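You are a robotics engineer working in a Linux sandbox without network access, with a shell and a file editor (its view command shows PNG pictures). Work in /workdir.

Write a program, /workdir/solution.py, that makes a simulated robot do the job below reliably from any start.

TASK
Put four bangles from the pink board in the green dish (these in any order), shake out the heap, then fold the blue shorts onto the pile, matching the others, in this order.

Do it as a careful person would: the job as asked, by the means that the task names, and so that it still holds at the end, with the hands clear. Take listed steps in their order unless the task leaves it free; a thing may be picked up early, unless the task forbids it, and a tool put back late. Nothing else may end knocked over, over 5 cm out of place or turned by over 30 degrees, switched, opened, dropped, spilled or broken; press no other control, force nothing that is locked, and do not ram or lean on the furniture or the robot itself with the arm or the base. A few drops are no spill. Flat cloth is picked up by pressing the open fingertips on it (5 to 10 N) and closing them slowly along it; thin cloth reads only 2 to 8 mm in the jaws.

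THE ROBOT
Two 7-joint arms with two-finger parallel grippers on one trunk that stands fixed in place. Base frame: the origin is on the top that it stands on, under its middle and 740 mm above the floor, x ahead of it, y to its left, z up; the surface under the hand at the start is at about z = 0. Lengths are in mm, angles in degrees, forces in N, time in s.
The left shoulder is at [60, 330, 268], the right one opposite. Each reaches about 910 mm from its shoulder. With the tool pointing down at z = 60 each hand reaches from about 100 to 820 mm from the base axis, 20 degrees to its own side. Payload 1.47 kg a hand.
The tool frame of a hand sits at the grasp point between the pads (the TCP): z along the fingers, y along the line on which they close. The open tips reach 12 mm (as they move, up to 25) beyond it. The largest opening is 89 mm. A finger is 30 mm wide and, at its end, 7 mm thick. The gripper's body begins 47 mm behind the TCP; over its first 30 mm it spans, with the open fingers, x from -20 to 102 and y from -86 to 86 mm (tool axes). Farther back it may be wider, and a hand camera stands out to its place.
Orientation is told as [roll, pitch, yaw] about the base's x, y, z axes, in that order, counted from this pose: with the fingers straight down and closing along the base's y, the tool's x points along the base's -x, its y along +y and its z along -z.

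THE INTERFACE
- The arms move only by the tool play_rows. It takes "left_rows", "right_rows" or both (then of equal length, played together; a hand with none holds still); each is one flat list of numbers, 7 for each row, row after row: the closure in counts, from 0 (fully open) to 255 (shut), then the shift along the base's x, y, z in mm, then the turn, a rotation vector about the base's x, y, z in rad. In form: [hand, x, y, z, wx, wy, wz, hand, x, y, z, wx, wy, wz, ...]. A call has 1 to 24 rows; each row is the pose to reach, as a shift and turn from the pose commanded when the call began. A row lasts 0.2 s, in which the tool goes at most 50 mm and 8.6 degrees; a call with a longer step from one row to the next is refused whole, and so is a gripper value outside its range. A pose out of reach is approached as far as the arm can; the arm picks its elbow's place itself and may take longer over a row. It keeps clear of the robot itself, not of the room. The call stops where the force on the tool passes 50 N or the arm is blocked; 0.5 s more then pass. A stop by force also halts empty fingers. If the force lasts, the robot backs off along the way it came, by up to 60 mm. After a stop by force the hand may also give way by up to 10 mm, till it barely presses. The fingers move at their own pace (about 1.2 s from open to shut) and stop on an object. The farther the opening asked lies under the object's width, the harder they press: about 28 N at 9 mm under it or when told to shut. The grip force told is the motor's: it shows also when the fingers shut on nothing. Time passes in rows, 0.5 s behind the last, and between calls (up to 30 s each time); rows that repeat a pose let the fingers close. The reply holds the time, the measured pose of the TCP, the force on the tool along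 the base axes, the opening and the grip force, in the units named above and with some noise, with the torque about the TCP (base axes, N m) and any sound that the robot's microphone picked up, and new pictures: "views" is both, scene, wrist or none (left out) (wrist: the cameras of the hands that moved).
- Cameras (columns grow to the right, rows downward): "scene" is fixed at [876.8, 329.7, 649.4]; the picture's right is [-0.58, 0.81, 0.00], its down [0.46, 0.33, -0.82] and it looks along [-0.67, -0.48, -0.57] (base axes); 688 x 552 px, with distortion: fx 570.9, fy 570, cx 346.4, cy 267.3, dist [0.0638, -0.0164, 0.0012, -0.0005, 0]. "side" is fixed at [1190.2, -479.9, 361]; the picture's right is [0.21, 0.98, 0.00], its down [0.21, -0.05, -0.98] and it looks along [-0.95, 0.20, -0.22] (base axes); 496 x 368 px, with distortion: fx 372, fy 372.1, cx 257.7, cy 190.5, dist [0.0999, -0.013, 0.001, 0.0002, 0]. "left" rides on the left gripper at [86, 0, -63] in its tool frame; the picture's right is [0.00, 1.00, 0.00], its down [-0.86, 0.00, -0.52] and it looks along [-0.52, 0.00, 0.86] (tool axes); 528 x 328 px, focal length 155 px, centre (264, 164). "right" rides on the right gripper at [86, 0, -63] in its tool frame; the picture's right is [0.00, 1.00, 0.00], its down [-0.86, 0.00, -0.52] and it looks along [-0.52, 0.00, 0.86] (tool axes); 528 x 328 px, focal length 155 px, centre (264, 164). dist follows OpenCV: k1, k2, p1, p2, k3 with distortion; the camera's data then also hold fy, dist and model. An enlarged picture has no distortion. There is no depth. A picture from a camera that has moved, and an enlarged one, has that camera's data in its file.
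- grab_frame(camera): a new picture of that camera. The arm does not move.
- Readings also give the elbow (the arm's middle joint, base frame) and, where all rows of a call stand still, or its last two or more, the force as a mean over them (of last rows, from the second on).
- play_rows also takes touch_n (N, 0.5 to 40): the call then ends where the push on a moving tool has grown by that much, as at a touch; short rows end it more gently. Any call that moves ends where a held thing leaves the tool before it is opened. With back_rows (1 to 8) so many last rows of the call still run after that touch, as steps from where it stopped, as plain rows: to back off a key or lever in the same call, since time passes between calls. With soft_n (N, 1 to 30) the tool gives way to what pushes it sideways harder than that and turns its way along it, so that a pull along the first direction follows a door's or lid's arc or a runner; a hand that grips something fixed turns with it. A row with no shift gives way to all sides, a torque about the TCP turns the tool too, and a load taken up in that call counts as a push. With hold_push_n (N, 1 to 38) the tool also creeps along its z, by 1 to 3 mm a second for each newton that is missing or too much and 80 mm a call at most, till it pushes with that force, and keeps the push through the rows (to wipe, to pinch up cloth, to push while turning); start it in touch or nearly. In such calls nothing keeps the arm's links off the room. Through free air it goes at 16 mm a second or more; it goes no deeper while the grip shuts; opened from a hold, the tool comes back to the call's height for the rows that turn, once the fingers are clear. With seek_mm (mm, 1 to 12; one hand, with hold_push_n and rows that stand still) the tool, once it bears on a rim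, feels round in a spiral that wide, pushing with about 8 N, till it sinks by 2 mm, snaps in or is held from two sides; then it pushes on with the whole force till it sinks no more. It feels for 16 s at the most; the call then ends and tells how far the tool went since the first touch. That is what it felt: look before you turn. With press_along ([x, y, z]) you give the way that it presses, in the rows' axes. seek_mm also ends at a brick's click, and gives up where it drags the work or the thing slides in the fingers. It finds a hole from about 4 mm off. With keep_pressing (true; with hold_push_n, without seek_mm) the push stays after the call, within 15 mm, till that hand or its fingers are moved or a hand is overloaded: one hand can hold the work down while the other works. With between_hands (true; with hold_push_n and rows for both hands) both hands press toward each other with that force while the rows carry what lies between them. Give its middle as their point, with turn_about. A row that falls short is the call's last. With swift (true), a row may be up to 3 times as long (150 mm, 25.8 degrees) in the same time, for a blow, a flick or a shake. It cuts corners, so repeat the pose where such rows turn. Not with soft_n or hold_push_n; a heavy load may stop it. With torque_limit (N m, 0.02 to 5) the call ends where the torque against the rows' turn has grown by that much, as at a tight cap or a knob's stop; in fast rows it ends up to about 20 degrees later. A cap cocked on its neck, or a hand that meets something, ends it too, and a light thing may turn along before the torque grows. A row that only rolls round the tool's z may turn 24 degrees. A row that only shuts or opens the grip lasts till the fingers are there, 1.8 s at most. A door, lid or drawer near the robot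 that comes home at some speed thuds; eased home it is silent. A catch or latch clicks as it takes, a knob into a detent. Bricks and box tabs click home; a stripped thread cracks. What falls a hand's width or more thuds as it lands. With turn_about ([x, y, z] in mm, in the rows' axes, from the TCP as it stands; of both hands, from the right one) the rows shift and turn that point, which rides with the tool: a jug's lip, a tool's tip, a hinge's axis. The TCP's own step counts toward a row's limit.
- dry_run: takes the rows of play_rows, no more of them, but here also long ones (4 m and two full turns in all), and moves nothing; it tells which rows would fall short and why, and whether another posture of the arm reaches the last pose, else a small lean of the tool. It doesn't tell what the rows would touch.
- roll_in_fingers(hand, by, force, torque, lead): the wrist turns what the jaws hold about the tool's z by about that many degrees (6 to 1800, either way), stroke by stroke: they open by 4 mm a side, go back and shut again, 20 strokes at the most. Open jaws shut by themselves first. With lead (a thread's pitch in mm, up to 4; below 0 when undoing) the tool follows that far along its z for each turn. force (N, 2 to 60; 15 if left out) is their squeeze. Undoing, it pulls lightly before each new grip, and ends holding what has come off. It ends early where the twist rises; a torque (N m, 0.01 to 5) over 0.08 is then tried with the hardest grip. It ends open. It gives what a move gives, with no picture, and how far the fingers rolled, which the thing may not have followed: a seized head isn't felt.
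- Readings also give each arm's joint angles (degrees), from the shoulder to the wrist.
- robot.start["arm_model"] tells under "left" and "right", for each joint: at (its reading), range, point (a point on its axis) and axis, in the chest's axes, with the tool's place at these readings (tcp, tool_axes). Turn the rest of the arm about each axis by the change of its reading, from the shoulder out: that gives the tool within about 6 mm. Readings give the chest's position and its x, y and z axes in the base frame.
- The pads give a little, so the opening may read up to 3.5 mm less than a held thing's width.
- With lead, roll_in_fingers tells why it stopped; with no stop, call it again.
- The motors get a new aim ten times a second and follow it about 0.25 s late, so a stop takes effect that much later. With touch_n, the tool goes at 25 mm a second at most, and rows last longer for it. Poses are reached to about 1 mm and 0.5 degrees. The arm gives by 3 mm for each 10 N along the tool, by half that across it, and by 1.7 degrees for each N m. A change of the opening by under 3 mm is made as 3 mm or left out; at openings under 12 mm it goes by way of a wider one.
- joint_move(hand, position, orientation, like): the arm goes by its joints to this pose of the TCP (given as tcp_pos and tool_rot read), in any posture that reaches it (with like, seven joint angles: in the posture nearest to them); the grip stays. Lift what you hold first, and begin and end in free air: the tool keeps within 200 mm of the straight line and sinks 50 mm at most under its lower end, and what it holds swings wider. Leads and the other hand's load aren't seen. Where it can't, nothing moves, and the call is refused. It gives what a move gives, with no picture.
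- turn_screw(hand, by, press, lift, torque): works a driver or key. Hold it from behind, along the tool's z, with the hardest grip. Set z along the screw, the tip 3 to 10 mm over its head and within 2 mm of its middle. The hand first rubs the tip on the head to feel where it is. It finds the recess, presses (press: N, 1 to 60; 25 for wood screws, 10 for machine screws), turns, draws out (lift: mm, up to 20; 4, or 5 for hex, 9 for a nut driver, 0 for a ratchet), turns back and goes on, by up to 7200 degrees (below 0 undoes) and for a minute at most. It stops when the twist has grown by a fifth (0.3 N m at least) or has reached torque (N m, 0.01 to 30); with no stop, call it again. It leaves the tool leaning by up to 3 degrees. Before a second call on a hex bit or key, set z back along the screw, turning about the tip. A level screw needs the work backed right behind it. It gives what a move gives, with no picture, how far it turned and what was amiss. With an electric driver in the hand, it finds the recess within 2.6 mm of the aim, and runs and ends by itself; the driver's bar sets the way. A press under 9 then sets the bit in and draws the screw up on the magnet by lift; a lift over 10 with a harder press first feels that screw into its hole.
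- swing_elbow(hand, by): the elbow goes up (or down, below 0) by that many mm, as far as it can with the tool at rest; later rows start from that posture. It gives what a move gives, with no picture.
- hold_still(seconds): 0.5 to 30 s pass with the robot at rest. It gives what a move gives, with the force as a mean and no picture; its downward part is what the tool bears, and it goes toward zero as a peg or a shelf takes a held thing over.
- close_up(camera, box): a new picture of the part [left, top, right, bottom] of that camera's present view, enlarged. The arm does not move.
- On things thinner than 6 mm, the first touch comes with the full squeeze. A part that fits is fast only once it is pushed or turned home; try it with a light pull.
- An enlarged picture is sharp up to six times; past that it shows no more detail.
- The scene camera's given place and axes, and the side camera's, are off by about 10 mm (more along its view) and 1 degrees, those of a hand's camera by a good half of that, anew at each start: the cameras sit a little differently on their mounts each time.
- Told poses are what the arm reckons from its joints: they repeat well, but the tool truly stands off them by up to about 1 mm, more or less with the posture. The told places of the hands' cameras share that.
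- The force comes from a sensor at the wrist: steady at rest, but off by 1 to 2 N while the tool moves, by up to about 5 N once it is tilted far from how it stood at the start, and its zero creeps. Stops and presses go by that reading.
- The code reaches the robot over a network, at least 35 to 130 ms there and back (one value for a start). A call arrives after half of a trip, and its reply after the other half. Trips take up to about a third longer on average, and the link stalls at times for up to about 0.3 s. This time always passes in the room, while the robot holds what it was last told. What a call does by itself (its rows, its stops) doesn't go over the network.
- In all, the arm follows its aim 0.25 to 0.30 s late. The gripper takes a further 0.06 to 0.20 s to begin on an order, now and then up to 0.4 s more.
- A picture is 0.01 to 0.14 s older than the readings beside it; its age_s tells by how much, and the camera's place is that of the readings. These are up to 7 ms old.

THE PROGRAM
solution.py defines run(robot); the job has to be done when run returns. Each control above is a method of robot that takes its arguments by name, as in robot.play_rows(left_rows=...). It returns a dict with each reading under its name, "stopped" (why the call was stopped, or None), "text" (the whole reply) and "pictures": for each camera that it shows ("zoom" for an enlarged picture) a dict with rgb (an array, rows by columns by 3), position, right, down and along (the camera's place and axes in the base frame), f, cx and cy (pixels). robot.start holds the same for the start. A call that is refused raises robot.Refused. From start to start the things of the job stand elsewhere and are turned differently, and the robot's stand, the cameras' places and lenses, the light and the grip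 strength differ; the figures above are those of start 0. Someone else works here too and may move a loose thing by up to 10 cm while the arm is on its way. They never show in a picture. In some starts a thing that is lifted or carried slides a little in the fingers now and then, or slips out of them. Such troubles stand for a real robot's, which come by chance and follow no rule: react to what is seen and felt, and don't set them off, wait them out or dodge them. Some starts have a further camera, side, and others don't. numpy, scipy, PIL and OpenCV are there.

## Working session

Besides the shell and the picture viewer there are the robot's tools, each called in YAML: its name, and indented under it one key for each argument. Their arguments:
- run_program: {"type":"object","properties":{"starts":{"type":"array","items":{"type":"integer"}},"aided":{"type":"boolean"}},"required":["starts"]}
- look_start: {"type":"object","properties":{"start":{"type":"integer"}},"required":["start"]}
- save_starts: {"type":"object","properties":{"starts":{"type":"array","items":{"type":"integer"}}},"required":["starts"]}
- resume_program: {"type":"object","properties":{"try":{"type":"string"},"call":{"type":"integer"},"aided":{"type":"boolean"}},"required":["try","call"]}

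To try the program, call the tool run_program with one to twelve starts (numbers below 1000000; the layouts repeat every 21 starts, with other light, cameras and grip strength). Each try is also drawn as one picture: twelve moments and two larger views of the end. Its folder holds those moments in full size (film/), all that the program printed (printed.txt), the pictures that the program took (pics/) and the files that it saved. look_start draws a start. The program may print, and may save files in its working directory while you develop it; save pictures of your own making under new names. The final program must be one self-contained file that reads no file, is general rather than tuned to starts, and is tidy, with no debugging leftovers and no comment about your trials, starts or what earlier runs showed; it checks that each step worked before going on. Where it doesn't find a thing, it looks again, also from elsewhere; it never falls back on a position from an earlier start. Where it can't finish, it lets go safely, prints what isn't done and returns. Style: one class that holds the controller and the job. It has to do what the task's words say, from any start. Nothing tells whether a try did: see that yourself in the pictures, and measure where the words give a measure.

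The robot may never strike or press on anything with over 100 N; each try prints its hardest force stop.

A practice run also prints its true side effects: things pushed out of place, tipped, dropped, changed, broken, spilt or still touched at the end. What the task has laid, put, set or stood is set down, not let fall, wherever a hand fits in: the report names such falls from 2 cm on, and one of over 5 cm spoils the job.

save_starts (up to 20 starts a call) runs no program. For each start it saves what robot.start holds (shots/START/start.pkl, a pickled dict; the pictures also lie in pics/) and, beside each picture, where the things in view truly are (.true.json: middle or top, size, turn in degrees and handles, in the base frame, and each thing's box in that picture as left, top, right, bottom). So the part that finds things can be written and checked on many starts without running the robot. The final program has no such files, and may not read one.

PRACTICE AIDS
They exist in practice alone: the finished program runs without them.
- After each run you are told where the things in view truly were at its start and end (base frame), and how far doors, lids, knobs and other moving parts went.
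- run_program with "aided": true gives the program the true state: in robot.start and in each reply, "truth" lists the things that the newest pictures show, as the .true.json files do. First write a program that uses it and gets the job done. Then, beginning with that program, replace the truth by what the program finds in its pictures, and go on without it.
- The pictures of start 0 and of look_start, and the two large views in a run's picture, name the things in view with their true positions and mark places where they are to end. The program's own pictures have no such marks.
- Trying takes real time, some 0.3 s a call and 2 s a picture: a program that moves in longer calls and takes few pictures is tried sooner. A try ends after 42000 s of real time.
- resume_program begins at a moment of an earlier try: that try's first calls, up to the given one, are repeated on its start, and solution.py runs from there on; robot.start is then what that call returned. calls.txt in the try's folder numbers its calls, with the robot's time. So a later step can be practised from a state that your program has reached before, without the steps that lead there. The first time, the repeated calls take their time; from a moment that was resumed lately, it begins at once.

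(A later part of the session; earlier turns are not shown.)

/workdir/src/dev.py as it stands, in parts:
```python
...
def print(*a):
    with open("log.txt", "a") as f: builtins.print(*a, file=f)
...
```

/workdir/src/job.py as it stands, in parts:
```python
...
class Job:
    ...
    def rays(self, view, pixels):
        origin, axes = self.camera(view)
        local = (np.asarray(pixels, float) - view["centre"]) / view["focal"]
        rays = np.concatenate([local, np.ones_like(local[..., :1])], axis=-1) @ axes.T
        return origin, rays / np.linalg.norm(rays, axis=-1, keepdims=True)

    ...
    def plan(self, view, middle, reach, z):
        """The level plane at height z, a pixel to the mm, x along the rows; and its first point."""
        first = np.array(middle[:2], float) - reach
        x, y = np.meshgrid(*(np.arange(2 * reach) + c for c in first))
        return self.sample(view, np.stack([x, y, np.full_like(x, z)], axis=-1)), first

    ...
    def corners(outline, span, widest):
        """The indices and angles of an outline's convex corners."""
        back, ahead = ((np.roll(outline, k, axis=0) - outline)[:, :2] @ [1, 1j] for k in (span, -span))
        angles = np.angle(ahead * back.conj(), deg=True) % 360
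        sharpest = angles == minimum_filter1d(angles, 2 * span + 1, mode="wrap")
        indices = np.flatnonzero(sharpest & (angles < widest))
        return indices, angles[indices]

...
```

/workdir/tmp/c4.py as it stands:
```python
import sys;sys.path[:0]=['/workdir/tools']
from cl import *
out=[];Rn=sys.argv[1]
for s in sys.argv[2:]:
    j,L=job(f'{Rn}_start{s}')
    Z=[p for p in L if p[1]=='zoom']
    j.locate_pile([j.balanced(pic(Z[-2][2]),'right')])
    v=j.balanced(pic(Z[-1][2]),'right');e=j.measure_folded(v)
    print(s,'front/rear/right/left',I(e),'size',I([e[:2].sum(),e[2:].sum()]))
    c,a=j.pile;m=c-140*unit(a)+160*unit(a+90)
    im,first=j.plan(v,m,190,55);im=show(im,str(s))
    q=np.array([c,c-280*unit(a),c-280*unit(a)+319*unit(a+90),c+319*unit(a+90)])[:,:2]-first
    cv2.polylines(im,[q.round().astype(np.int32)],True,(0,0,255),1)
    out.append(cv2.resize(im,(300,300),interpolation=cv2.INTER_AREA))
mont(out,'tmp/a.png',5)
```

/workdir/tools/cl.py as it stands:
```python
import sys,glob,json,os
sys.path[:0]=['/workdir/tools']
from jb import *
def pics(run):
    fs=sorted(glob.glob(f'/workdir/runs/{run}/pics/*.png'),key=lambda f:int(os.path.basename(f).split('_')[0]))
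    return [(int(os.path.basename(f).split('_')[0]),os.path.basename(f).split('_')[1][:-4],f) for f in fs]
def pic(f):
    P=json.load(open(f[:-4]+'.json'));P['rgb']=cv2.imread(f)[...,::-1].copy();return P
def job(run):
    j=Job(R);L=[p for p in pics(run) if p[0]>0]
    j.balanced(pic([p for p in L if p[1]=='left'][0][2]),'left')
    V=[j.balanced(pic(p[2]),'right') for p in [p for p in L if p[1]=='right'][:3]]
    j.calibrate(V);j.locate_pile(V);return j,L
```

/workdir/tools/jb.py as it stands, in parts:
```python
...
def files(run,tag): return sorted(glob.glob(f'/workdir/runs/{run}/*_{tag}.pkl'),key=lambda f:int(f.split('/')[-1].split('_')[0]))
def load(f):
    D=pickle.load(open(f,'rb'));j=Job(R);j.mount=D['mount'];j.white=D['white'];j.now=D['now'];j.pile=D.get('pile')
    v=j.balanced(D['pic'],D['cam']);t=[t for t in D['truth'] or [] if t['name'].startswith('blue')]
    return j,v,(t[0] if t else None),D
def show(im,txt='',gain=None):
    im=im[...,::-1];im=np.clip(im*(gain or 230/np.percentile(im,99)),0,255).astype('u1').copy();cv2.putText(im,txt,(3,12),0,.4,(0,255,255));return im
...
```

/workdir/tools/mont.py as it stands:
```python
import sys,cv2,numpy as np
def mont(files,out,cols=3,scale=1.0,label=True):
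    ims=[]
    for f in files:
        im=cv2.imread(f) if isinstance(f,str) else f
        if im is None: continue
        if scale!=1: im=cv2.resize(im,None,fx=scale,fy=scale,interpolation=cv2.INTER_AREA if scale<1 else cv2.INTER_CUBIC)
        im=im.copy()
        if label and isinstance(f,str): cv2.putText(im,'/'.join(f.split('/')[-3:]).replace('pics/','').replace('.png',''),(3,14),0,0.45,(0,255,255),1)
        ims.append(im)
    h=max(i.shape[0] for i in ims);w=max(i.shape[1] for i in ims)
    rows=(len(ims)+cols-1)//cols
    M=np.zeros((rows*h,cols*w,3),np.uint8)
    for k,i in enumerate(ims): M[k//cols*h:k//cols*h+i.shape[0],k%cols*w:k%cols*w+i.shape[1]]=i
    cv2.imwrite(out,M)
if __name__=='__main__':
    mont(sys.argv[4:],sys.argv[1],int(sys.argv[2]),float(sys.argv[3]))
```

View /workdir/tmp/a.png

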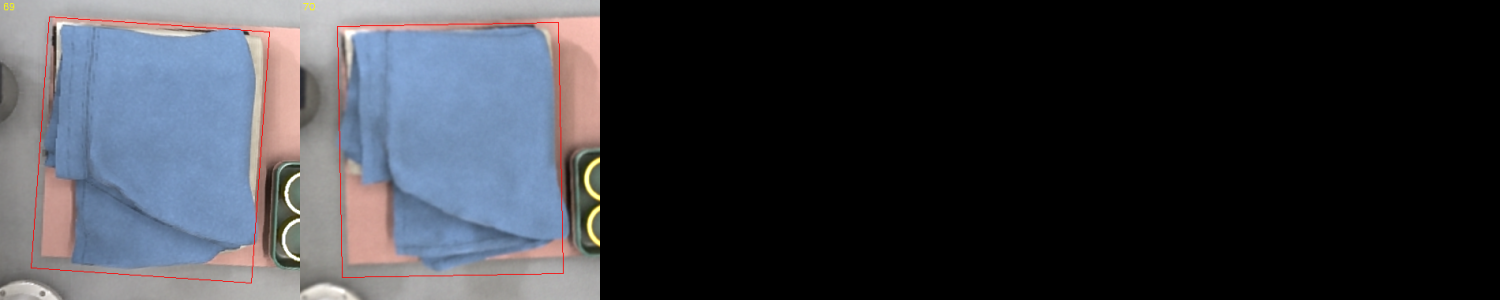

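run_program:
  starts: [71,72,73,74]

```text
start 71: the program ran to its end; ended at 426 s after 287 calls; force stops 0; side effects: none; picture: runs/070_start71/film.png
truly, at the start (base frame, mm): bangle middle [426.0, -56.0, 15.0], turned -84.0 degrees; keep dish top [459.0, 86.0, 10.0], turned 96.0 degrees; bangle middle [517.0, -38.0, 15.0], turned -74.0 degrees; bangle middle [544.0, -143.0, 15.0], turned 36.0 degrees; bangle middle [395.0, -342.0, 9.0], turned -135.0 degrees; blue denim shorts middle [107.0, -794.0, 33.0], its own corners (two of the hem, then the upper outer ends) [[29.0, -850.0, 1.0], [147.0, -843.0, 1.0], [159.0, -777.0, 3.0], [-11.0, -721.0, 6.0]], the middle of its top edge [153.0, -700.0, 1.0], 24% lying open; folded cream shorts middle [232.0, -22.0, 34.0], turned 98.0 degrees; pink board middle [318.0, -20.0, 3.0], turned 96.0 degrees; folded black shorts middle [240.0, -19.0, 15.0], turned 95.0 degrees; green dish middle [459.0, 86.0, 19.0], turned 96.0 degrees
truly, at the end (base frame, mm): bangle middle [433.0, 54.0, 19.0], turned -73.0 degrees; keep dish top [467.0, 82.0, 10.0], turned 99.0 degrees; bangle middle [491.0, 119.0, 19.0], turned -127.0 degrees; bangle middle [426.0, 116.0, 19.0], turned 34.0 degrees; bangle middle [499.0, 57.0, 19.0], turned -127.0 degrees; blue denim shorts middle [238.0, -31.0, 56.0], its own corners (two of the hem, then the upper outer ends) [[153.0, 125.0, 71.0], [171.0, 104.0, 45.0], [108.0, 12.0, 70.0], [92.0, -33.0, 54.0]], the middle of its top edge [126.0, -168.0, 64.0], 29% lying open; folded cream shorts middle [232.0, -22.0, 34.0], turned 97.0 degrees; folded black shorts middle [240.0, -19.0, 15.0], turned 95.0 degrees; yellow wide plug middle [340.0, 355.0, 6.0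], turned 90.0 degrees; yellow small plug middle [341.0, 295.0, 6.0], turned 90.0 degrees; white small plug middle [339.0, 409.0, 6.0], turned 90.0 degrees; white wide plug middle [340.0, 469.0, 6.0], turned 90.0 degrees; yellow lead middle [459.0, 325.0, 2.0]; pink board middle [318.0, -20.0, 3.0], turned 96.0 degrees; white lead middle [460.0, 439.0, 2.0]; wiring chart middle [93.0, 624.0, 172.0], turned 89.0 degrees
The bangles are in the dish and the shorts lie folded on the pile.

start 72: the program ran to its end; ended at 370 s after 229 calls; force stops 0; side effects: none; picture: runs/070_start72/film.png
truly, at the start (base frame, mm): bangle middle [518.0, -243.0, 9.0], turned 116.0 degrees; keep dish top [462.0, 159.0, 10.0], turned 94.0 degrees; bangle middle [425.0, 18.0, 15.0], turned -86.0 degrees; bangle middle [550.0, -99.0, 13.0], turned -110.0 degrees; bangle middle [511.0, 22.0, 15.0], turned -86.0 degrees; blue denim shorts middle [197.0, -739.0, 33.0], its own corners (two of the hem, then the upper outer ends) [[130.0, -808.0, 2.0], [245.0, -780.0, 1.0], [246.0, -714.0, 3.0], [69.0, -688.0, 6.0]], the middle of its top edge [226.0, -639.0, 1.0], 24% lying open; folded cream shorts middle [232.0, 58.0, 34.0], turned 96.0 degrees; pink board middle [318.0, 58.0, 3.0], turned 94.0 degrees; folded black shorts middle [240.0, 63.0, 15.0], turned 93.0 degrees; green dish middle [462.0, 159.0, 19.0], turned 94.0 degrees
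truly, at the end (base frame, mm): bangle middle [492.0, 194.0, 19.0], turned -84.0 degrees; keep dish top [462.0, 159.0, 10.0], turned 94.0 degrees; bangle middle [429.0, 189.0, 19.0], turned -84.0 degrees; bangle middle [496.0, 133.0, 19.0], turned 121.0 degrees; bangle middle [434.0, 127.0, 19.0], turned -105.0 degrees; blue denim shorts middle [240.0, 47.0, 56.0], its own corners (two of the hem, then the upper outer ends) [[142.0, 183.0, 60.0], [176.0, 189.0, 45.0], [112.0, 90.0, 68.0], [102.0, 65.0, 51.0]], the middle of its top edge [130.0, -84.0, 74.0], 29% lying open; folded cream shorts middle [232.0, 58.0, 34.0], turned 96.0 degrees; folded black shorts middle [240.0, 63.0, 15.0], turned 93.0 degrees; yellow small plug middle [341.0, 395.0, 6.0], turned 90.0 degrees; yellow wide plug middle [340.0, 455.0, 6.0], turned 90.0 degrees; pink board middle [318.0, 58.0, 3.0], turned 94.0 degrees; yellow lead middle [459.0, 425.0, 2.0]; white small plug middle [339.0, 509.0, 6.0], turned 90.0 degrees; green dish middle [462.0, 159.0, 19.0], turned 94.0 degrees; white wide plug middle [340.0, 569.0, 6.0], turned 90.0 degrees
truly, parts that move: pink mailer front wall turns from 90 (shut) to 0 (open) degrees: 0 at the start, 0 to 0 on the way, 0 at the end; pink mailer right front ear turns from 90 (shut) to 0 (open) degrees: -0 at the start, -0 to -0 on the way, -0 at the end; pink mailer left front ear turns from 90 (shut) to 0 (open) degrees: -0 at the start, -0 to -0 on the way, -0 at the end
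The bangles are in the dish and the shorts lie folded on the pile.

start 73: the program ran to its end; ended at 309 s after 206 calls; force stops 0; side effects: none; picture: runs/070_start73/film.png
truly, at the start (base frame, mm): bangle middle [412.0, -311.0, 9.0], turned -72.0 degrees; keep dish top [497.0, 123.0, 10.0], turned 89.0 degrees; bangle middle [447.0, -14.0, 15.0], turned -91.0 degrees; bangle middle [537.0, -101.0, 15.0], turned -91.0 degrees; bangle middle [546.0, -4.0, 15.0], turned 18.0 degrees; blue denim shorts middle [196.0, -817.0, 30.0], its own corners (two of the hem, then the upper outer ends) [[136.0, -885.0, -12.0], [248.0, -853.0, 1.0], [243.0, -786.0, 3.0], [64.0, -775.0, 6.0]], the middle of its top edge [218.0, -713.0, 1.0], 24% lying open; folded cream shorts middle [258.0, 44.0, 34.0], turned 90.0 degrees; pink board middle [344.0, 35.0, 3.0], turned 89.0 degrees; folded black shorts middle [268.0, 45.0, 15.0], turned 88.0 degrees; green dish middle [497.0, 123.0, 19.0], turned 89.0 degrees
truly, at the end (base frame, mm): bangle middle [531.0, 156.0, 19.0], turned 15.0 degrees; keep dish top [497.0, 123.0, 10.0], turned 89.0 degrees; bangle middle [468.0, 155.0, 19.0], turned -89.0 degrees; bangle middle [532.0, 94.0, 19.0], turned -89.0 degrees; bangle middle [469.0, 93.0, 19.0], turned -67.0 degrees; blue denim shorts middle [268.0, 30.0, 55.0], its own corners (two of the hem, then the upper outer ends) [[185.0, 183.0, 71.0], [217.0, 187.0, 46.0], [133.0, 85.0, 60.0], [123.0, 47.0, 53.0]], the middle of its top edge [143.0, -87.0, 77.0], 30% lying open; folded cream shorts middle [259.0, 44.0, 34.0], turned 90.0 degrees; folded black shorts middle [268.0, 45.0, 15.0], turned 88.0 degrees; yellow small plug middle [341.0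, 345.0, 6.0], turned 90.0 degrees; yellow wide plug middle [340.0, 405.0, 6.0], turned 90.0 degrees; white small plug middle [339.0, 459.0, 6.0], turned 90.0 degrees; pink board middle [344.0, 36.0, 3.0], turned 89.0 degrees; yellow lead middle [459.0, 375.0, 2.0]; white wide plug middle [340.0, 519.0, 6.0], turned 90.0 degrees; white lead middle [460.0, 489.0, 2.0]
truly, parts that move: pink mailer front wall turns from 90 (shut) to 0 (open) degrees: 0 at the start, 0 to 0 on the way, 0 at the end; pink mailer right front ear turns from 90 (shut) to 0 (open) degrees: -0 at the start, -0 to -0 on the way, -0 at the end; pink mailer left front ear turns from 90 (shut) to 0 (open) degrees: -0 at the start, -0 to -0 on the way, -0 at the end; pink mailer left inner wall turns from 90 (shut) to 0 (open) degrees: 0 at the start, 0 to 0 on the way, 0 at the end; pink mailer left wall top turns from 90 (shut) to 0 (open) degrees: 0 at the start, 0 to 0 on the way, 0 at the end; pink mailer left outer wall turns from 90 (shut) to 0 (open) degrees: 0 at the start, 0 to 0 on the way, 0 at the end; pink mailer right outer wall turns from 90 (shut) to 0 (open) degrees: 0 at the start, 0 to 0 on the way, 0 at the end; pink mailer right wall top turns from 90 (shut) to 0 (open) degrees: 0 at the start, 0 to 0 on the way, 0 at the end
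The bangles are in the dish and the shorts lie folded on the pile.

start 74: the program ran to its end; ended at 382 s after 233 calls; force stops 0; side effects: none; picture: runs/070_start74/film.png
truly, at the start (base frame, mm): bangle middle [462.0, -340.0, 9.0], turned 117.0 degrees; keep dish top [461.0, 50.0, 10.0], turned 93.0 degrees; bangle middle [547.0, -88.0, 15.0], turned -128.0 degrees; bangle middle [421.0, -91.0, 15.0], turned -87.0 degrees; bangle middle [550.0, -183.0, 15.0], turned -141.0 degrees; blue denim shorts middle [230.0, -821.0, 33.0], its own corners (two of the hem, then the upper outer ends) [[180.0, -903.0, 1.0], [286.0, -851.0, 1.0], [272.0, -786.0, 3.0], [93.0, -800.0, 6.0]], the middle of its top edge [236.0, -717.0, 1.0], 24% lying open; folded cream shorts middle [229.0, -47.0, 34.0], turned 95.0 degrees; folded black shorts middle [237.0, -41.0, 15.0], turned 92.0 degrees; pink board middle [315.0, -49.0, 3.0], turned 93.0 degrees; green dish middle [461.0, 50.0, 19.0], turned 93.0 degrees
truly, at the end (base frame, mm): bangle middle [494.0, 84.0, 19.0], turned -141.0 degrees; keep dish top [461.0, 50.0, 10.0], turned 93.0 degrees; bangle middle [431.0, 80.0, 19.0], turned -130.0 degrees; bangle middle [497.0, 22.0, 19.0], turned -133.0 degrees; bangle middle [434.0, 18.0, 19.0], turned 125.0 degrees; blue denim shorts middle [240.0, -55.0, 58.0], its own corners (two of the hem, then the upper outer ends) [[154.0, 92.0, 62.0], [183.0, 81.0, 45.0], [109.0, -1.0, 65.0], [97.0, -45.0, 49.0]], the middle of its top edge [116.0, -183.0, 67.0], 29% lying open; folded cream shorts middle [229.0, -47.0, 34.0], turned 95.0 degrees; folded black shorts middle [237.0, -41.0, 15.0], turned 92.0 degrees; yellow wide plug middle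 [340.0, 355.0, 6.0], turned 90.0 degrees; yellow small plug middle [341.0, 295.0, 6.0], turned 90.0 degrees; white small plug middle [339.0, 409.0, 6.0], turned 90.0 degrees; white wide plug middle [340.0, 469.0, 6.0], turned 90.0 degrees; pink board middle [315.0, -49.0, 3.0], turned 93.0 degrees; yellow lead middle [459.0, 325.0, 2.0]; white lead middle [460.0, 439.0, 2.0]; wiring chart middle [94.0, 624.0, 172.0], turned 89.0 degrees
The bangles are in the dish and the shorts lie folded on the pile.
```

```bash
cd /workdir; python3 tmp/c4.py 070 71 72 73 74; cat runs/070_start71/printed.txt
```

```text
71 front/rear/right/left [-1, 1, -5, 4] size [0, -1]
72 front/rear/right/left [1, -8, -3, -5] size [-6, -9]
73 front/rear/right/left [3, -4, -2, -1] size [-1, -3]
74 front/rear/right/left [7, -1, -11, -4] size [7, -15]
The bangles are in the dish and the shorts lie folded on the pile.
```

View /workdir/tmp/a.png

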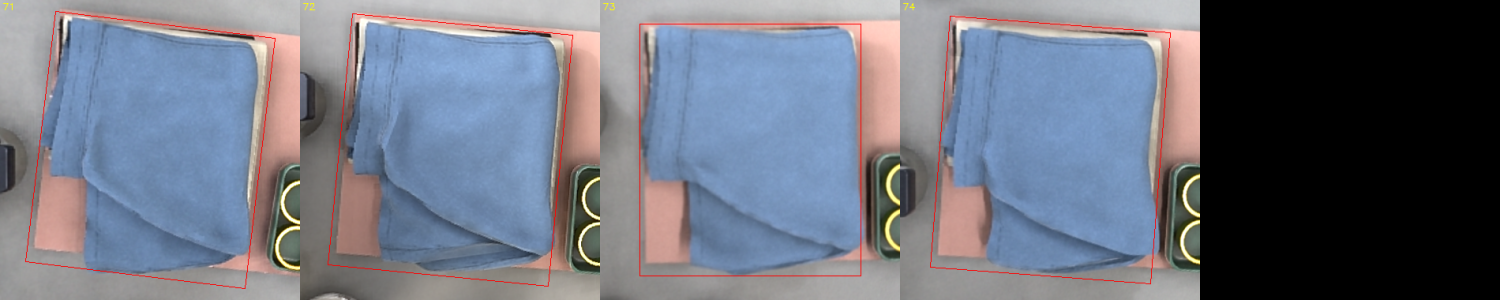

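View /workdir/runs/070_start71/film.png

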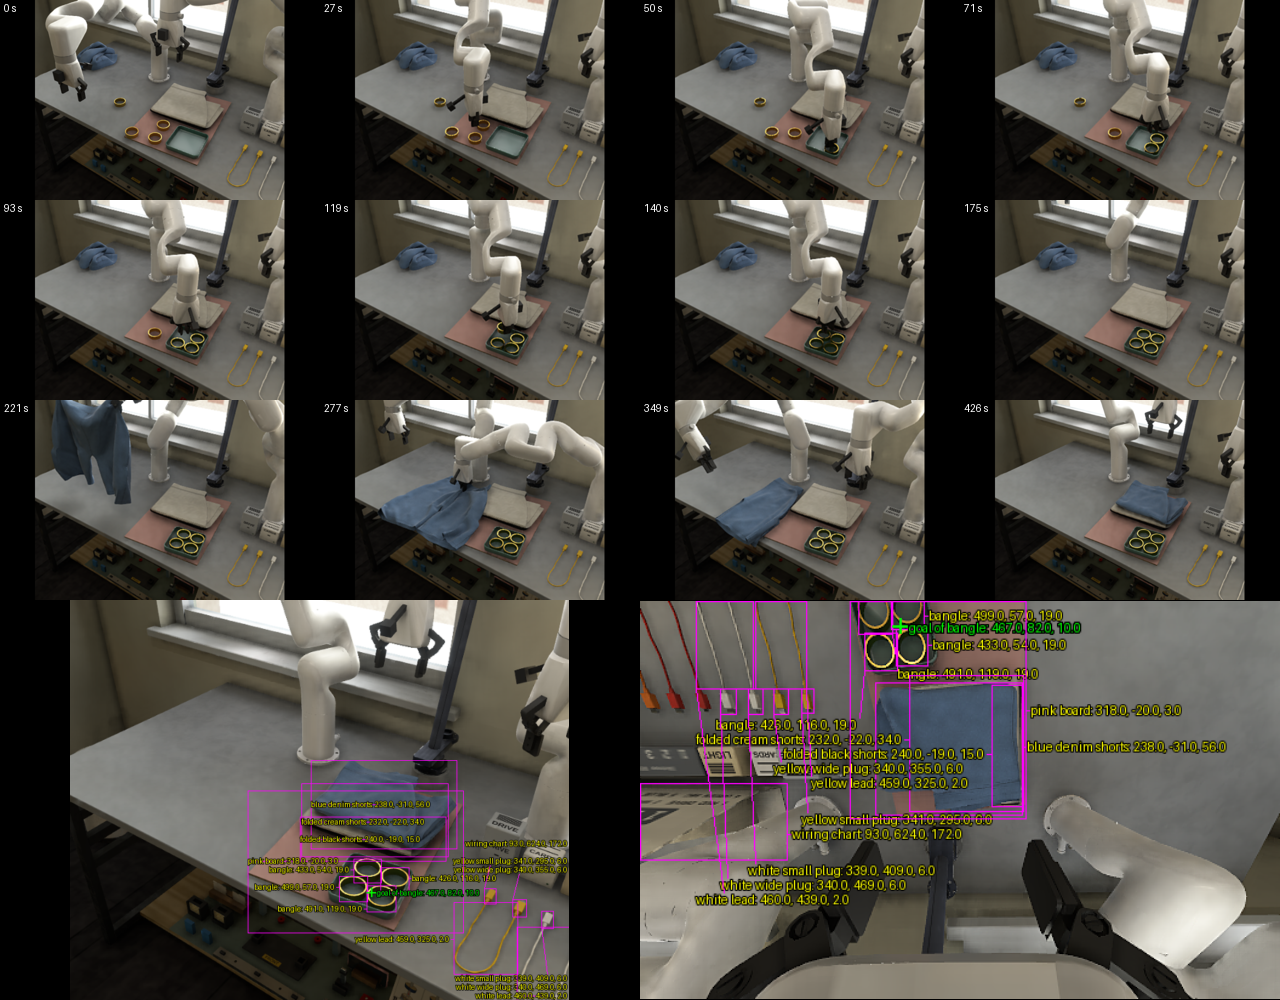

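```bash
cd /workdir; cat tools/jb.py; cat src/dev.py | head -120; for s in 0 1 2 3 4 5 6 8 10 11 12 13; do echo "== $s $(ls runs/068_start$s/*_corner.pkl 2>/dev/null | wc -l)"; grep -E "^LOOK|with the shorts|DROPPED" runs/068_start$s/log.txt | cut -c1-190; done
```

```text
import sys,glob,pickle,cv2,numpy as np
sys.path[:0]=['/workdir/tools','/workdir/src']
from mont import mont
import job as J
from job import *
class R: start={}; Refused=KeyError
def files(run,tag): return sorted(glob.glob(f'/workdir/runs/{run}/*_{tag}.pkl'),key=lambda f:int(f.split('/')[-1].split('_')[0]))
def load(f):
    D=pickle.load(open(f,'rb'));j=Job(R);j.mount=D['mount'];j.white=D['white'];j.now=D['now'];j.pile=D.get('pile')
    v=j.balanced(D['pic'],D['cam']);t=[t for t in D['truth'] or [] if t['name'].startswith('blue')]
    return j,v,(t[0] if t else None),D
def show(im,txt='',gain=None):
    im=im[...,::-1];im=np.clip(im*(gain or 230/np.percentile(im,99)),0,255).astype('u1').copy();cv2.putText(im,txt,(3,12),0,.4,(0,255,255));return im
def I(a): return np.round(np.array(a,float)).astype(int).tolist()


# ---- development shim ----
import builtins, pickle, time, traceback
def I(a): return np.round(np.array(a, float)).astype(int).tolist()
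def print(*a):
    with open("log.txt", "a") as f: builtins.print(*a, file=f)
def which(robot):
    if "scene" not in (robot.start.get("pictures") or {}): return -1
    key = robot.start["pictures"]["scene"]["position"]
    T = {0:(876,329),1:(1043,-297),2:(858,-542),3:(752,-605),4:(780,-446),5:(755,334),6:(687,-925),7:(804,-461),8:(1015,-163),9:(879,-343),10:(1001,-700),11:(1215,164),12:(847,240),13:(881,134),14:(1028,-487),15:(1040,-2),16:(857,87),17:(858,238),18:(1154,-987),19:(846,264)}
    return min(T, key=lambda k: abs(T[k][0] - key[0]) + abs(T[k][1] - key[1]))

class Spy:
    def __init__(s, robot): s.r = robot; s.start = robot.start; s.Refused = robot.Refused; s.truth = {}; s.n = 0; s.tag = ""; s.calls = 0; s.job = None; s.learn(robot.start)
    def learn(s, r):
        T = r.get("truth") or []
        for name in {t["name"] for t in T}: s.truth[name] = [t for t in T if t["name"] == name]
    def __getattr__(s, name):
        def call(**kw):
            r = getattr(s.r, name)(**kw); s.calls += 1
            if name in ("grab_frame", "close_up"):
                s.learn(r); s.n += 1
                pic = next(iter(r["pictures"].values()))
                pickle.dump({"pic": pic, "truth": r.get("truth"), "cam": kw["camera"], "mount": s.job.mount, "white": s.job.white, "now": {k: v for k, v in s.job.now.items() if k not in ("pictures", "truth")}, "pile": s.job.pile}, open("%02d_%s.pkl" % (s.n, s.tag), "wb"))
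            elif name == "joint_move": print("  joint_move", kw["hand"], I(s.job.now[kw["hand"] + "_joint angles"]), "->", I(r[kw["hand"] + "_joint angles"]), r["stopped"])
            elif r.get("stopped") and "changed by" not in r["stopped"]: print("  STOP", r["stopped"][:120])
            return r
        return call

class Dev(Job):
    def __init__(s, robot):
        super().__init__(Spy(robot)); s.robot.job = s; s.v = which(robot)
    def T(s, name):
        for k, v in s.robot.truth.items():
            if k.startswith(name): return v
    def say(s, tag, hands=HANDS):
        L = s.now
        print(tag, "#%d t=%.0f" % (s.robot.calls, L["time"]), *["| %s p%s f%s g%.1f/%.0f q%s" % (h[0], I(L[h + "_tcp_pos"]), I(L[h + "_force"]), L[h + "_finger_gap"], L[h + "_grasp_force"], I(L[h + "_joint angles"])) for h in hands])
    def show(s, tag, snap=None):
        if snap: s.robot.grab_frame(camera=snap)
        t = s.T("blue")
        if t: t = t[0]; print("  ", tag, "own", I(t["own_corners"]), "neck", I(t["neck"]), "open", t["lies_open"], "top", t["top_z"], "box", I(t["corners"]))
    def jaws(s, hands, *o, **k):
        if s.robot.tag in ("take_bangle", "set_bangle"): print("   jaws", o, "at", I(s.position("right")), s.gap("right"))
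        elif o[-1] > 8: s.say("  opening", hands)
        super().jaws(hands, *o, **k)
        if o[-1] == 0 and s.robot.tag != "take_bangle": s.say("  shut", hands)
    def calibrate(s, views):
        t = time.process_time(); super().calibrate(views); print("  mount", s.mount["right"].round(1), "cpu %.1f" % (time.process_time() - t))
    def survey(s, first):
        r = super().survey(first)
        if s.T("bangle"):
            B = [np.array(t["centre"]) for t in s.robot.start["truth"] if t["name"] == "bangle"]
            P = s.T("folded cream")[0]; pc = np.array(P["centre"]) + 140 * unit(P["yaw"] - 90) - 159.5 * unit(P["yaw"])
            print("  rings err", [I(min((x - b for b in B), key=np.linalg.norm)[:2]) for x in r], "pile err", s.pile and (I((s.pile[0] - pc)[:2]), round(s.pile[1] - P["yaw"] + 90, 1)))
        else: print("  rings", I(r), "pile", s.pile)
        return r
    def inspect_dish(s):
        super().inspect_dish()
        print("  dish", I(s.dish[0][:2] - (s.T("green")[0]["centre"][:2] if s.T("green") else 0)), "stored", [I(r[:2]) for r in s.stored])
    def waist_corners(s, view, outline):
        r = super().waist_corners(view, outline); W = np.array(s.T("blue")[0]["own_corners"][3]) if s.T("blue") else 0
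        print("  corners", [(round(float(c[0]), 2), I((c[1] - W)[:2]), round(heading(c[3]))) for c in r[:2]]); return r
    def find_free_corner(s, views):
        r = super().find_free_corner(views)
        print("  W2", r is not None and I(r), "true", s.T("blue") and I(np.array(s.T("blue")[0]["own_corners"]) - s.position("right"))); return r
    def measure_open(s, view):
        r = super().measure_open(view); print("  open", r and (I(r[0]), round(r[1], 1), [I(s.sides(r[2], l)) for l in (40, 335)])); s.show("flat"); return r
    def measure_halved(s, view):
        r = super().measure_halved(view); print("  halved", r and (I(r[0]), I(r[1:]))); s.show("halved"); return r
    def measure_folded(s, view):
        r = super().measure_folded(view); print("  folded", r is not None and I(r), "pile", I(s.pile[0]), round(s.pile[1], 1)); s.show("end", "scene"); return r

def traced(name):
    inner = getattr(Dev, name)
    def f(s, *a, **k):
        old, s.robot.tag = s.robot.tag, name
        try: return inner(s, *a, **k)
        finally:
            if name not in ("take_bangle", "set_bangle", "survey"): s.say(name)
            s.robot.tag = old
    setattr(Dev, name, f)
for name in "survey take_bangle set_bangle store_bangles pick_corner lift pick_tip take_back pick_up put_down fold_once take_free_corner stretch_and_shake lay_open close_gap halve slide slide_aside fold_onto_pile fold_shorts".split(): traced(name)

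def run(robot):
    job = Exp(robot)
    try: job.run()
    except Exception: print("END", traceback.format_exc()[-600:] if "RuntimeError" not in traceback.format_exc() else traceback.format_exc().splitlines()[-1])
== 0 49
DROPPED #34 t=54 | l p[330, 330, 380] f[0, 0, 0] g88.8/0 q[2, -39, -1, 126, -1, 93, -119] | r p[182, -687, 620] f[0, 0, 0] g49.7/0 q[-82, -19, 7, 76, 4, 97, -18]
LOOK ['H101', 'H83', 'W12', 'W144', 'H146', 'H80'] let go False
with the shorts: stopped in row 9 (right hand): the held thing left the tool; the commanded pose is now the measured one
LOOK ['H121', 'H80', 'H93', 'W28', 'W117'] let go False
LOOK ['W54', 'W24', 'W68', 'H151'] let go [-19, -745, 45]
LOOK ['W59', 'H71', 'H173', 'H73'] let go [-20, -746, 44]
LOOK ['H13', 'H205', 'W158', 'W43', 'H23'] let go [-19, -745, 45]
LOOK ['W175', 'H148', 'W103', 'W29', 'H70', 'W1'] let go [-21, -744, 46]
LOOK ['H14', 'W101', 'W19'] let go [-20, -745, 45]
LOOK ['H15', 'H40', 'W149', 'W20', 'H160', 'H238'] let go [-20, -745, 44]
LOOK ['W33', 'H233', 'H14', 'W7'] let go [-19, -746, 45]
with the shorts: the fingers catch too little cloth
LOOK ['W33', 'H238', 'H6', 'W8'] let go [-19, -746, 45]
== 1 49
DROPPED #31 t=47 | l p[330, 330, 380] f[0, 0, 0] g88.8/0 q[2, -39, -1, 126, -1, 93, -119] | r p[235, -713, 620] f[0, 0, 0] g50.0/0 q[-76, -11, 8, 69, 3, 97, -15]
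LOOK ['H111', 'W39', 'H151', 'H83'] let go False
LOOK ['W166', 'H145', 'H73'] let go [-20, -745, 46]
LOOK ['H126', 'W111', 'W8', 'H10', 'W9', 'H46'] let go [-19, -745, 45]
with the shorts: stopped in row 8 (right hand): the held thing left the tool; the commanded pose is now the measured one
LOOK ['H81', 'H28', 'W16', 'W9', 'W34', 'W62', 'H102'] let go [-19, -745, 45]
LOOK ['W15', 'W44', 'H55', 'H53', 'H55', 'H84', 'W11'] let go [-19, -745, 45]
LOOK ['H8', 'W133', 'W52', 'H1', 'H137', 'H73'] let go [-20, -745, 44]
LOOK ['H120', 'W16', 'W47', 'W5'] let go [-20, -745, 45]
LOOK ['W10', 'W127', 'H143', 'H7', 'H47'] let go [-20, -744, 45]
LOOK ['H4', 'W35', 'W6', 'W98', 'W13'] let go [-20, -746, 45]
== 2 42
DROPPED #32 t=52 | l p[331, 330, 380] f[0, 0, 0] g88.7/0 q[4, -39, -3, 125, -2, 94, -118] | r p[420, -420, 631] f[0, 0, 0] g49.7/0 q[-56, -19, 22, 71, 21, 104, 50]
LOOK ['H112', 'H80', 'W14'] let go False
LOOK ['W48', 'W13', 'H136'] let go [-20, -745, 45]
LOOK ['H41', 'H136', 'W84', 'W7', 'W53'] let go [-20, -745, 45]
LOOK ['W11', 'H124', 'H28', 'H8', 'W11'] let go [-20, -745, 45]
LOOK ['H158', 'H124', 'H9', 'W71', 'W83', 'W94'] let go [-19, -745, 45]
LOOK ['W124', 'W8', 'H50', 'H52', 'H47', 'H146'] let go [-20, -745, 45]
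LOOK ['H97', 'W92', 'H13', 'W195', 'H124'] let go [-19, -745, 45]
with the shorts: stopped in row 7 (right hand): the held thing left the tool; the commanded pose is now the measured one
LOOK ['H75', 'H23', 'H79', 'H28', 'W30', 'W188', 'H196'] let go [-22, -745, 46]
== 3 22
LOOK ['W164', 'W4', 'W3', 'H7', 'H182', 'W292'] let go False
LOOK ['W54', 'H124', 'H124', 'H31'] let go [-19, -744, 45]
LOOK ['H130', 'H154', 'W6', 'W58', 'H4', 'H148', 'W38'] let go [-20, -744, 44]
== 4 50
DROPPED #31 t=41 | l p[330, 330, 380] f[0, 0, 0] g88.9/0 q[2, -39, -2, 125, -1, 94, -119] | r p[119, -675, 619] f[0, 0, 0] g49.7/0 q[-87, -23, 4, 80, 3, 98, -27]
LOOK ['H116', 'H78', 'W84', 'W21', 'W126', 'H147', 'H70'] let go False
LOOK ['W21', 'W156', 'H18', 'H209'] let go [-20, -745, 45]
LOOK ['H2', 'W29', 'H38', 'W133', 'W9', 'W215'] let go [-21, -745, 45]
LOOK ['W15', 'W27', 'W96', 'H93', 'H112', 'W22'] let go [-20, -745, 45]
LOOK ['W24', 'W28', 'H40', 'H17', 'H14', 'W132', 'W63', 'W9', 'W95', 'H48'] let go [-21, -745, 45]
LOOK ['H14', 'W173', 'H178', 'H108', 'W92', 'H9'] let go [-19, -744, 44]
LOOK ['H208', 'W9', 'W63', 'H76', 'H134'] let go [-20, -746, 45]
LOOK ['H194', 'H9', 'W166', 'W9', 'H22'] let go [-20, -746, 45]
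== 5 23
LOOK ['W163', 'W12', 'H5', 'H187', 'W285'] let go False
LOOK ['W127', 'W149', 'H159', 'H38', 'H45', 'H68', 'W124'] let go [-20, -745, 44]
with the shorts: stopped in row 6 (right hand): the held thing left the tool; the commanded pose is now the measured one
LOOK ['W41', 'W126', 'W33', 'H16', 'H146', 'H154'] let go [-20, -745, 44]
== 6 48
DROPPED #33 t=49 | l p[331, 329, 380] f[0, 0, 0] g88.7/0 q[10, -39, -6, 125, -4, 94, -115] | r p[420, -420, 630] f[0, 0, 0] g50.4/0 q[-90, -26, 35, 70, 37, 111, 40]
LOOK ['H115', 'H79', 'W84', 'W51', 'W15', 'W33', 'W143', 'H69'] let go False
LOOK ['W12', 'W7', 'H49', 'H119'] let go [-20, -745, 44]
LOOK ['H132', 'W20', 'H58', 'H110', 'W124'] let go [-21, -745, 45]
LOOK ['H54', 'W10', 'H32', 'H132', 'W0', 'W185'] let go [-22, -745, 46]
LOOK ['W33', 'H37', 'H151', 'H46'] let go [-19, -745, 45]
LOOK ['H30', 'W19', 'W17', 'H70', 'W1', 'H215'] let go [-20, -744, 45]
LOOK ['W22', 'H28', 'H59', 'W2', 'W10'] let go [-20, -745, 45]
LOOK ['H33', 'W49', 'W18', 'W109', 'H35', 'W7', 'W64', 'H211'] let go [-19, -746, 45]
== 8 47
DROPPED #31 t=49 | l p[330, 331, 380] f[0, 0, 0] g88.8/0 q[2, -39, -1, 126, -1, 94, -119] | r p[97, -758, 619] f[0, 0, 0] g49.6/0 q[-86, -9, 1, 67, 0, 97, -25]
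LOOK ['H124', 'H85', 'W18', 'W133', 'H146', 'H63'] let go False
LOOK ['W25', 'H26', 'H182'] let go [-21, -745, 46]
LOOK ['H162', 'H29', 'W143', 'W21', 'H131'] let go [-19, -745, 44]
LOOK ['W57', 'H182', 'H27', 'W56'] let go [-20, -745, 45]
LOOK ['H20', 'H47', 'W149', 'W42', 'W153', 'W1', 'W63'] let go [-20, -745, 45]
LOOK ['H91', 'W204', 'H137', 'H11', 'H78', 'W34', 'W24', 'W83', 'H162'] let go [-20, -745, 44]
LOOK ['H140', 'W91', 'H9', 'H102', 'W2', 'W96'] let go [-19, -745, 46]
LOOK ['H26', 'W156', 'W5', 'W160', 'H233'] let go [-20, -746, 45]
== 10 47
DROPPED #33 t=51 | l p[330, 330, 380] f[0, 0, 0] g88.7/0 q[2, -39, -1, 126, -1, 93, -119] | r p[420, -420, 631] f[0, -1, -2] g50.0/0 q[-60, -19, 23, 71, 22, 105, 49]
LOOK ['H127', 'W73', 'W18', 'W75', 'H141', 'H57'] let go False
LOOK ['W16', 'H39', 'H53', 'H199'] let go [-19, -745, 45]
LOOK ['H18', 'W71', 'W22', 'H82', 'H89', 'W60'] let go [-19, -745, 45]
LOOK ['W12', 'H66', 'H23', 'W35'] let go [-19, -745, 45]
LOOK ['H17', 'W179', 'H51', 'H75', 'H115', 'W120'] let go [-20, -745, 44]
LOOK ['H88', 'W28', 'W6', 'H43'] let go [-21, -746, 45]
LOOK ['W28', 'H10', 'H57', 'H79', 'H98', 'H116'] let go [-20, -745, 45]
LOOK ['H152', 'W10', 'H11', 'H26'] let go [-20, -745, 45]
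LOOK ['H16', 'W34', 'H29', 'W111', 'W18'] let go [-20, -745, 44]
== 11 35
LOOK ['W159', 'W21', 'W60', 'H90', 'H251'] let go False
LOOK ['H145', 'W7', 'W41', 'H43', 'H64', 'W9', 'W37', 'H70'] let go [-20, -746, 45]
LOOK ['H119', 'W3', 'W131'] let go [-20, -745, 45]
LOOK ['W11', 'H190', 'H12', 'H42'] let go [-19, -745, 45]
LOOK ['H222', 'H13', 'H152', 'W4'] let go [-19, -744, 44]
LOOK ['W10', 'H167', 'H144', 'H11', 'H102', 'W9'] let go [-21, -745, 45]
== 12 24
LOOK ['W159', 'W7', 'W2', 'H9', 'H177', 'W298'] let go False
LOOK ['W63', 'H103', 'H82', 'H11'] let go [-20, -745, 45]
LOOK ['H9', 'W131', 'W4', 'W126', 'W151', 'H38', 'H63', 'W6', 'H123'] let go [-20, -745, 45]
== 13 37
LOOK ['W168', 'W12', 'H119', 'H235'] let go False
LOOK ['W21', 'W11', 'H111', 'H37', 'W48', 'W89', 'H40'] let go [-20, -745, 46]
LOOK ['H143', 'H231', 'H90', 'H68', 'W20', 'W91', 'H22'] let go [-19, -745, 45]
LOOK ['W95', 'H9', 'H132', 'H50'] let go [-19, -745, 45]
LOOK ['W65', 'W36', 'H17', 'W97', 'W37', 'H228'] let go [-20, -745, 45]
LOOK ['H7', 'W12', 'H153', 'H162'] let go [-20, -745, 45]
```

```bash
cd /workdir; cat > tmp/d1.py <<'E'
import sys;sys.path[:0]=['/workdir/tools']
from jb import *
import re
D=[]
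for s in (0,1,2,3,4,5,6,8,10,11,12,13):
    looks=[re.findall(r"'([HW])(\d+)'",l)[:9] for l in open(f'/workdir/runs/068_start{s}/log.txt') if l.startswith('LOOK')]
    F=files(f'068_start{s}','corner');k=0
    for n,L in enumerate(looks):
        for lab,d in L:
            f=F[k];k+=1
            j,v,t,_=load(f)
            h,w=v['rgb'].shape[:2]
            o,r=j.rays(v,np.array([w/2,h/2]));p=o+r*(8-o[2])/r[2]
            D.append(dict(f=f,s=s,n=n,lab=lab,d=int(d),p=p,C=t and np.array(t['own_corners']),res=np.linalg.norm(p-o)/v['focal'],shape=(h,w),dist=np.linalg.norm(p-o)))
pickle.dump(D,open('tmp/corners.pkl','wb'))
print(len(D),np.percentile([d['res'] for d in D],[5,50,95]),np.percentile([d['dist'] for d in D],[5,50,95]),D[0]['shape'])
out=[]
for i,d in enumerate(D):
    if d['lab']=='W' and d['d']<=16:
        j,v,t,_=load(d['f']);im,first=j.plan(v,d['p'],85,8)
        im=show(im,f"{i} s{d['s']} {d['lab']}{d['d']}")
        out.append(im)
print(len(out));mont(out,'tmp/a.png',10)
E
python3 tmp/d1.py
```

```text
434 [0.51099985 0.56961031 1.53966737] [246.91029487 559.07521963 617.6537664 ] (328, 528)
60
```

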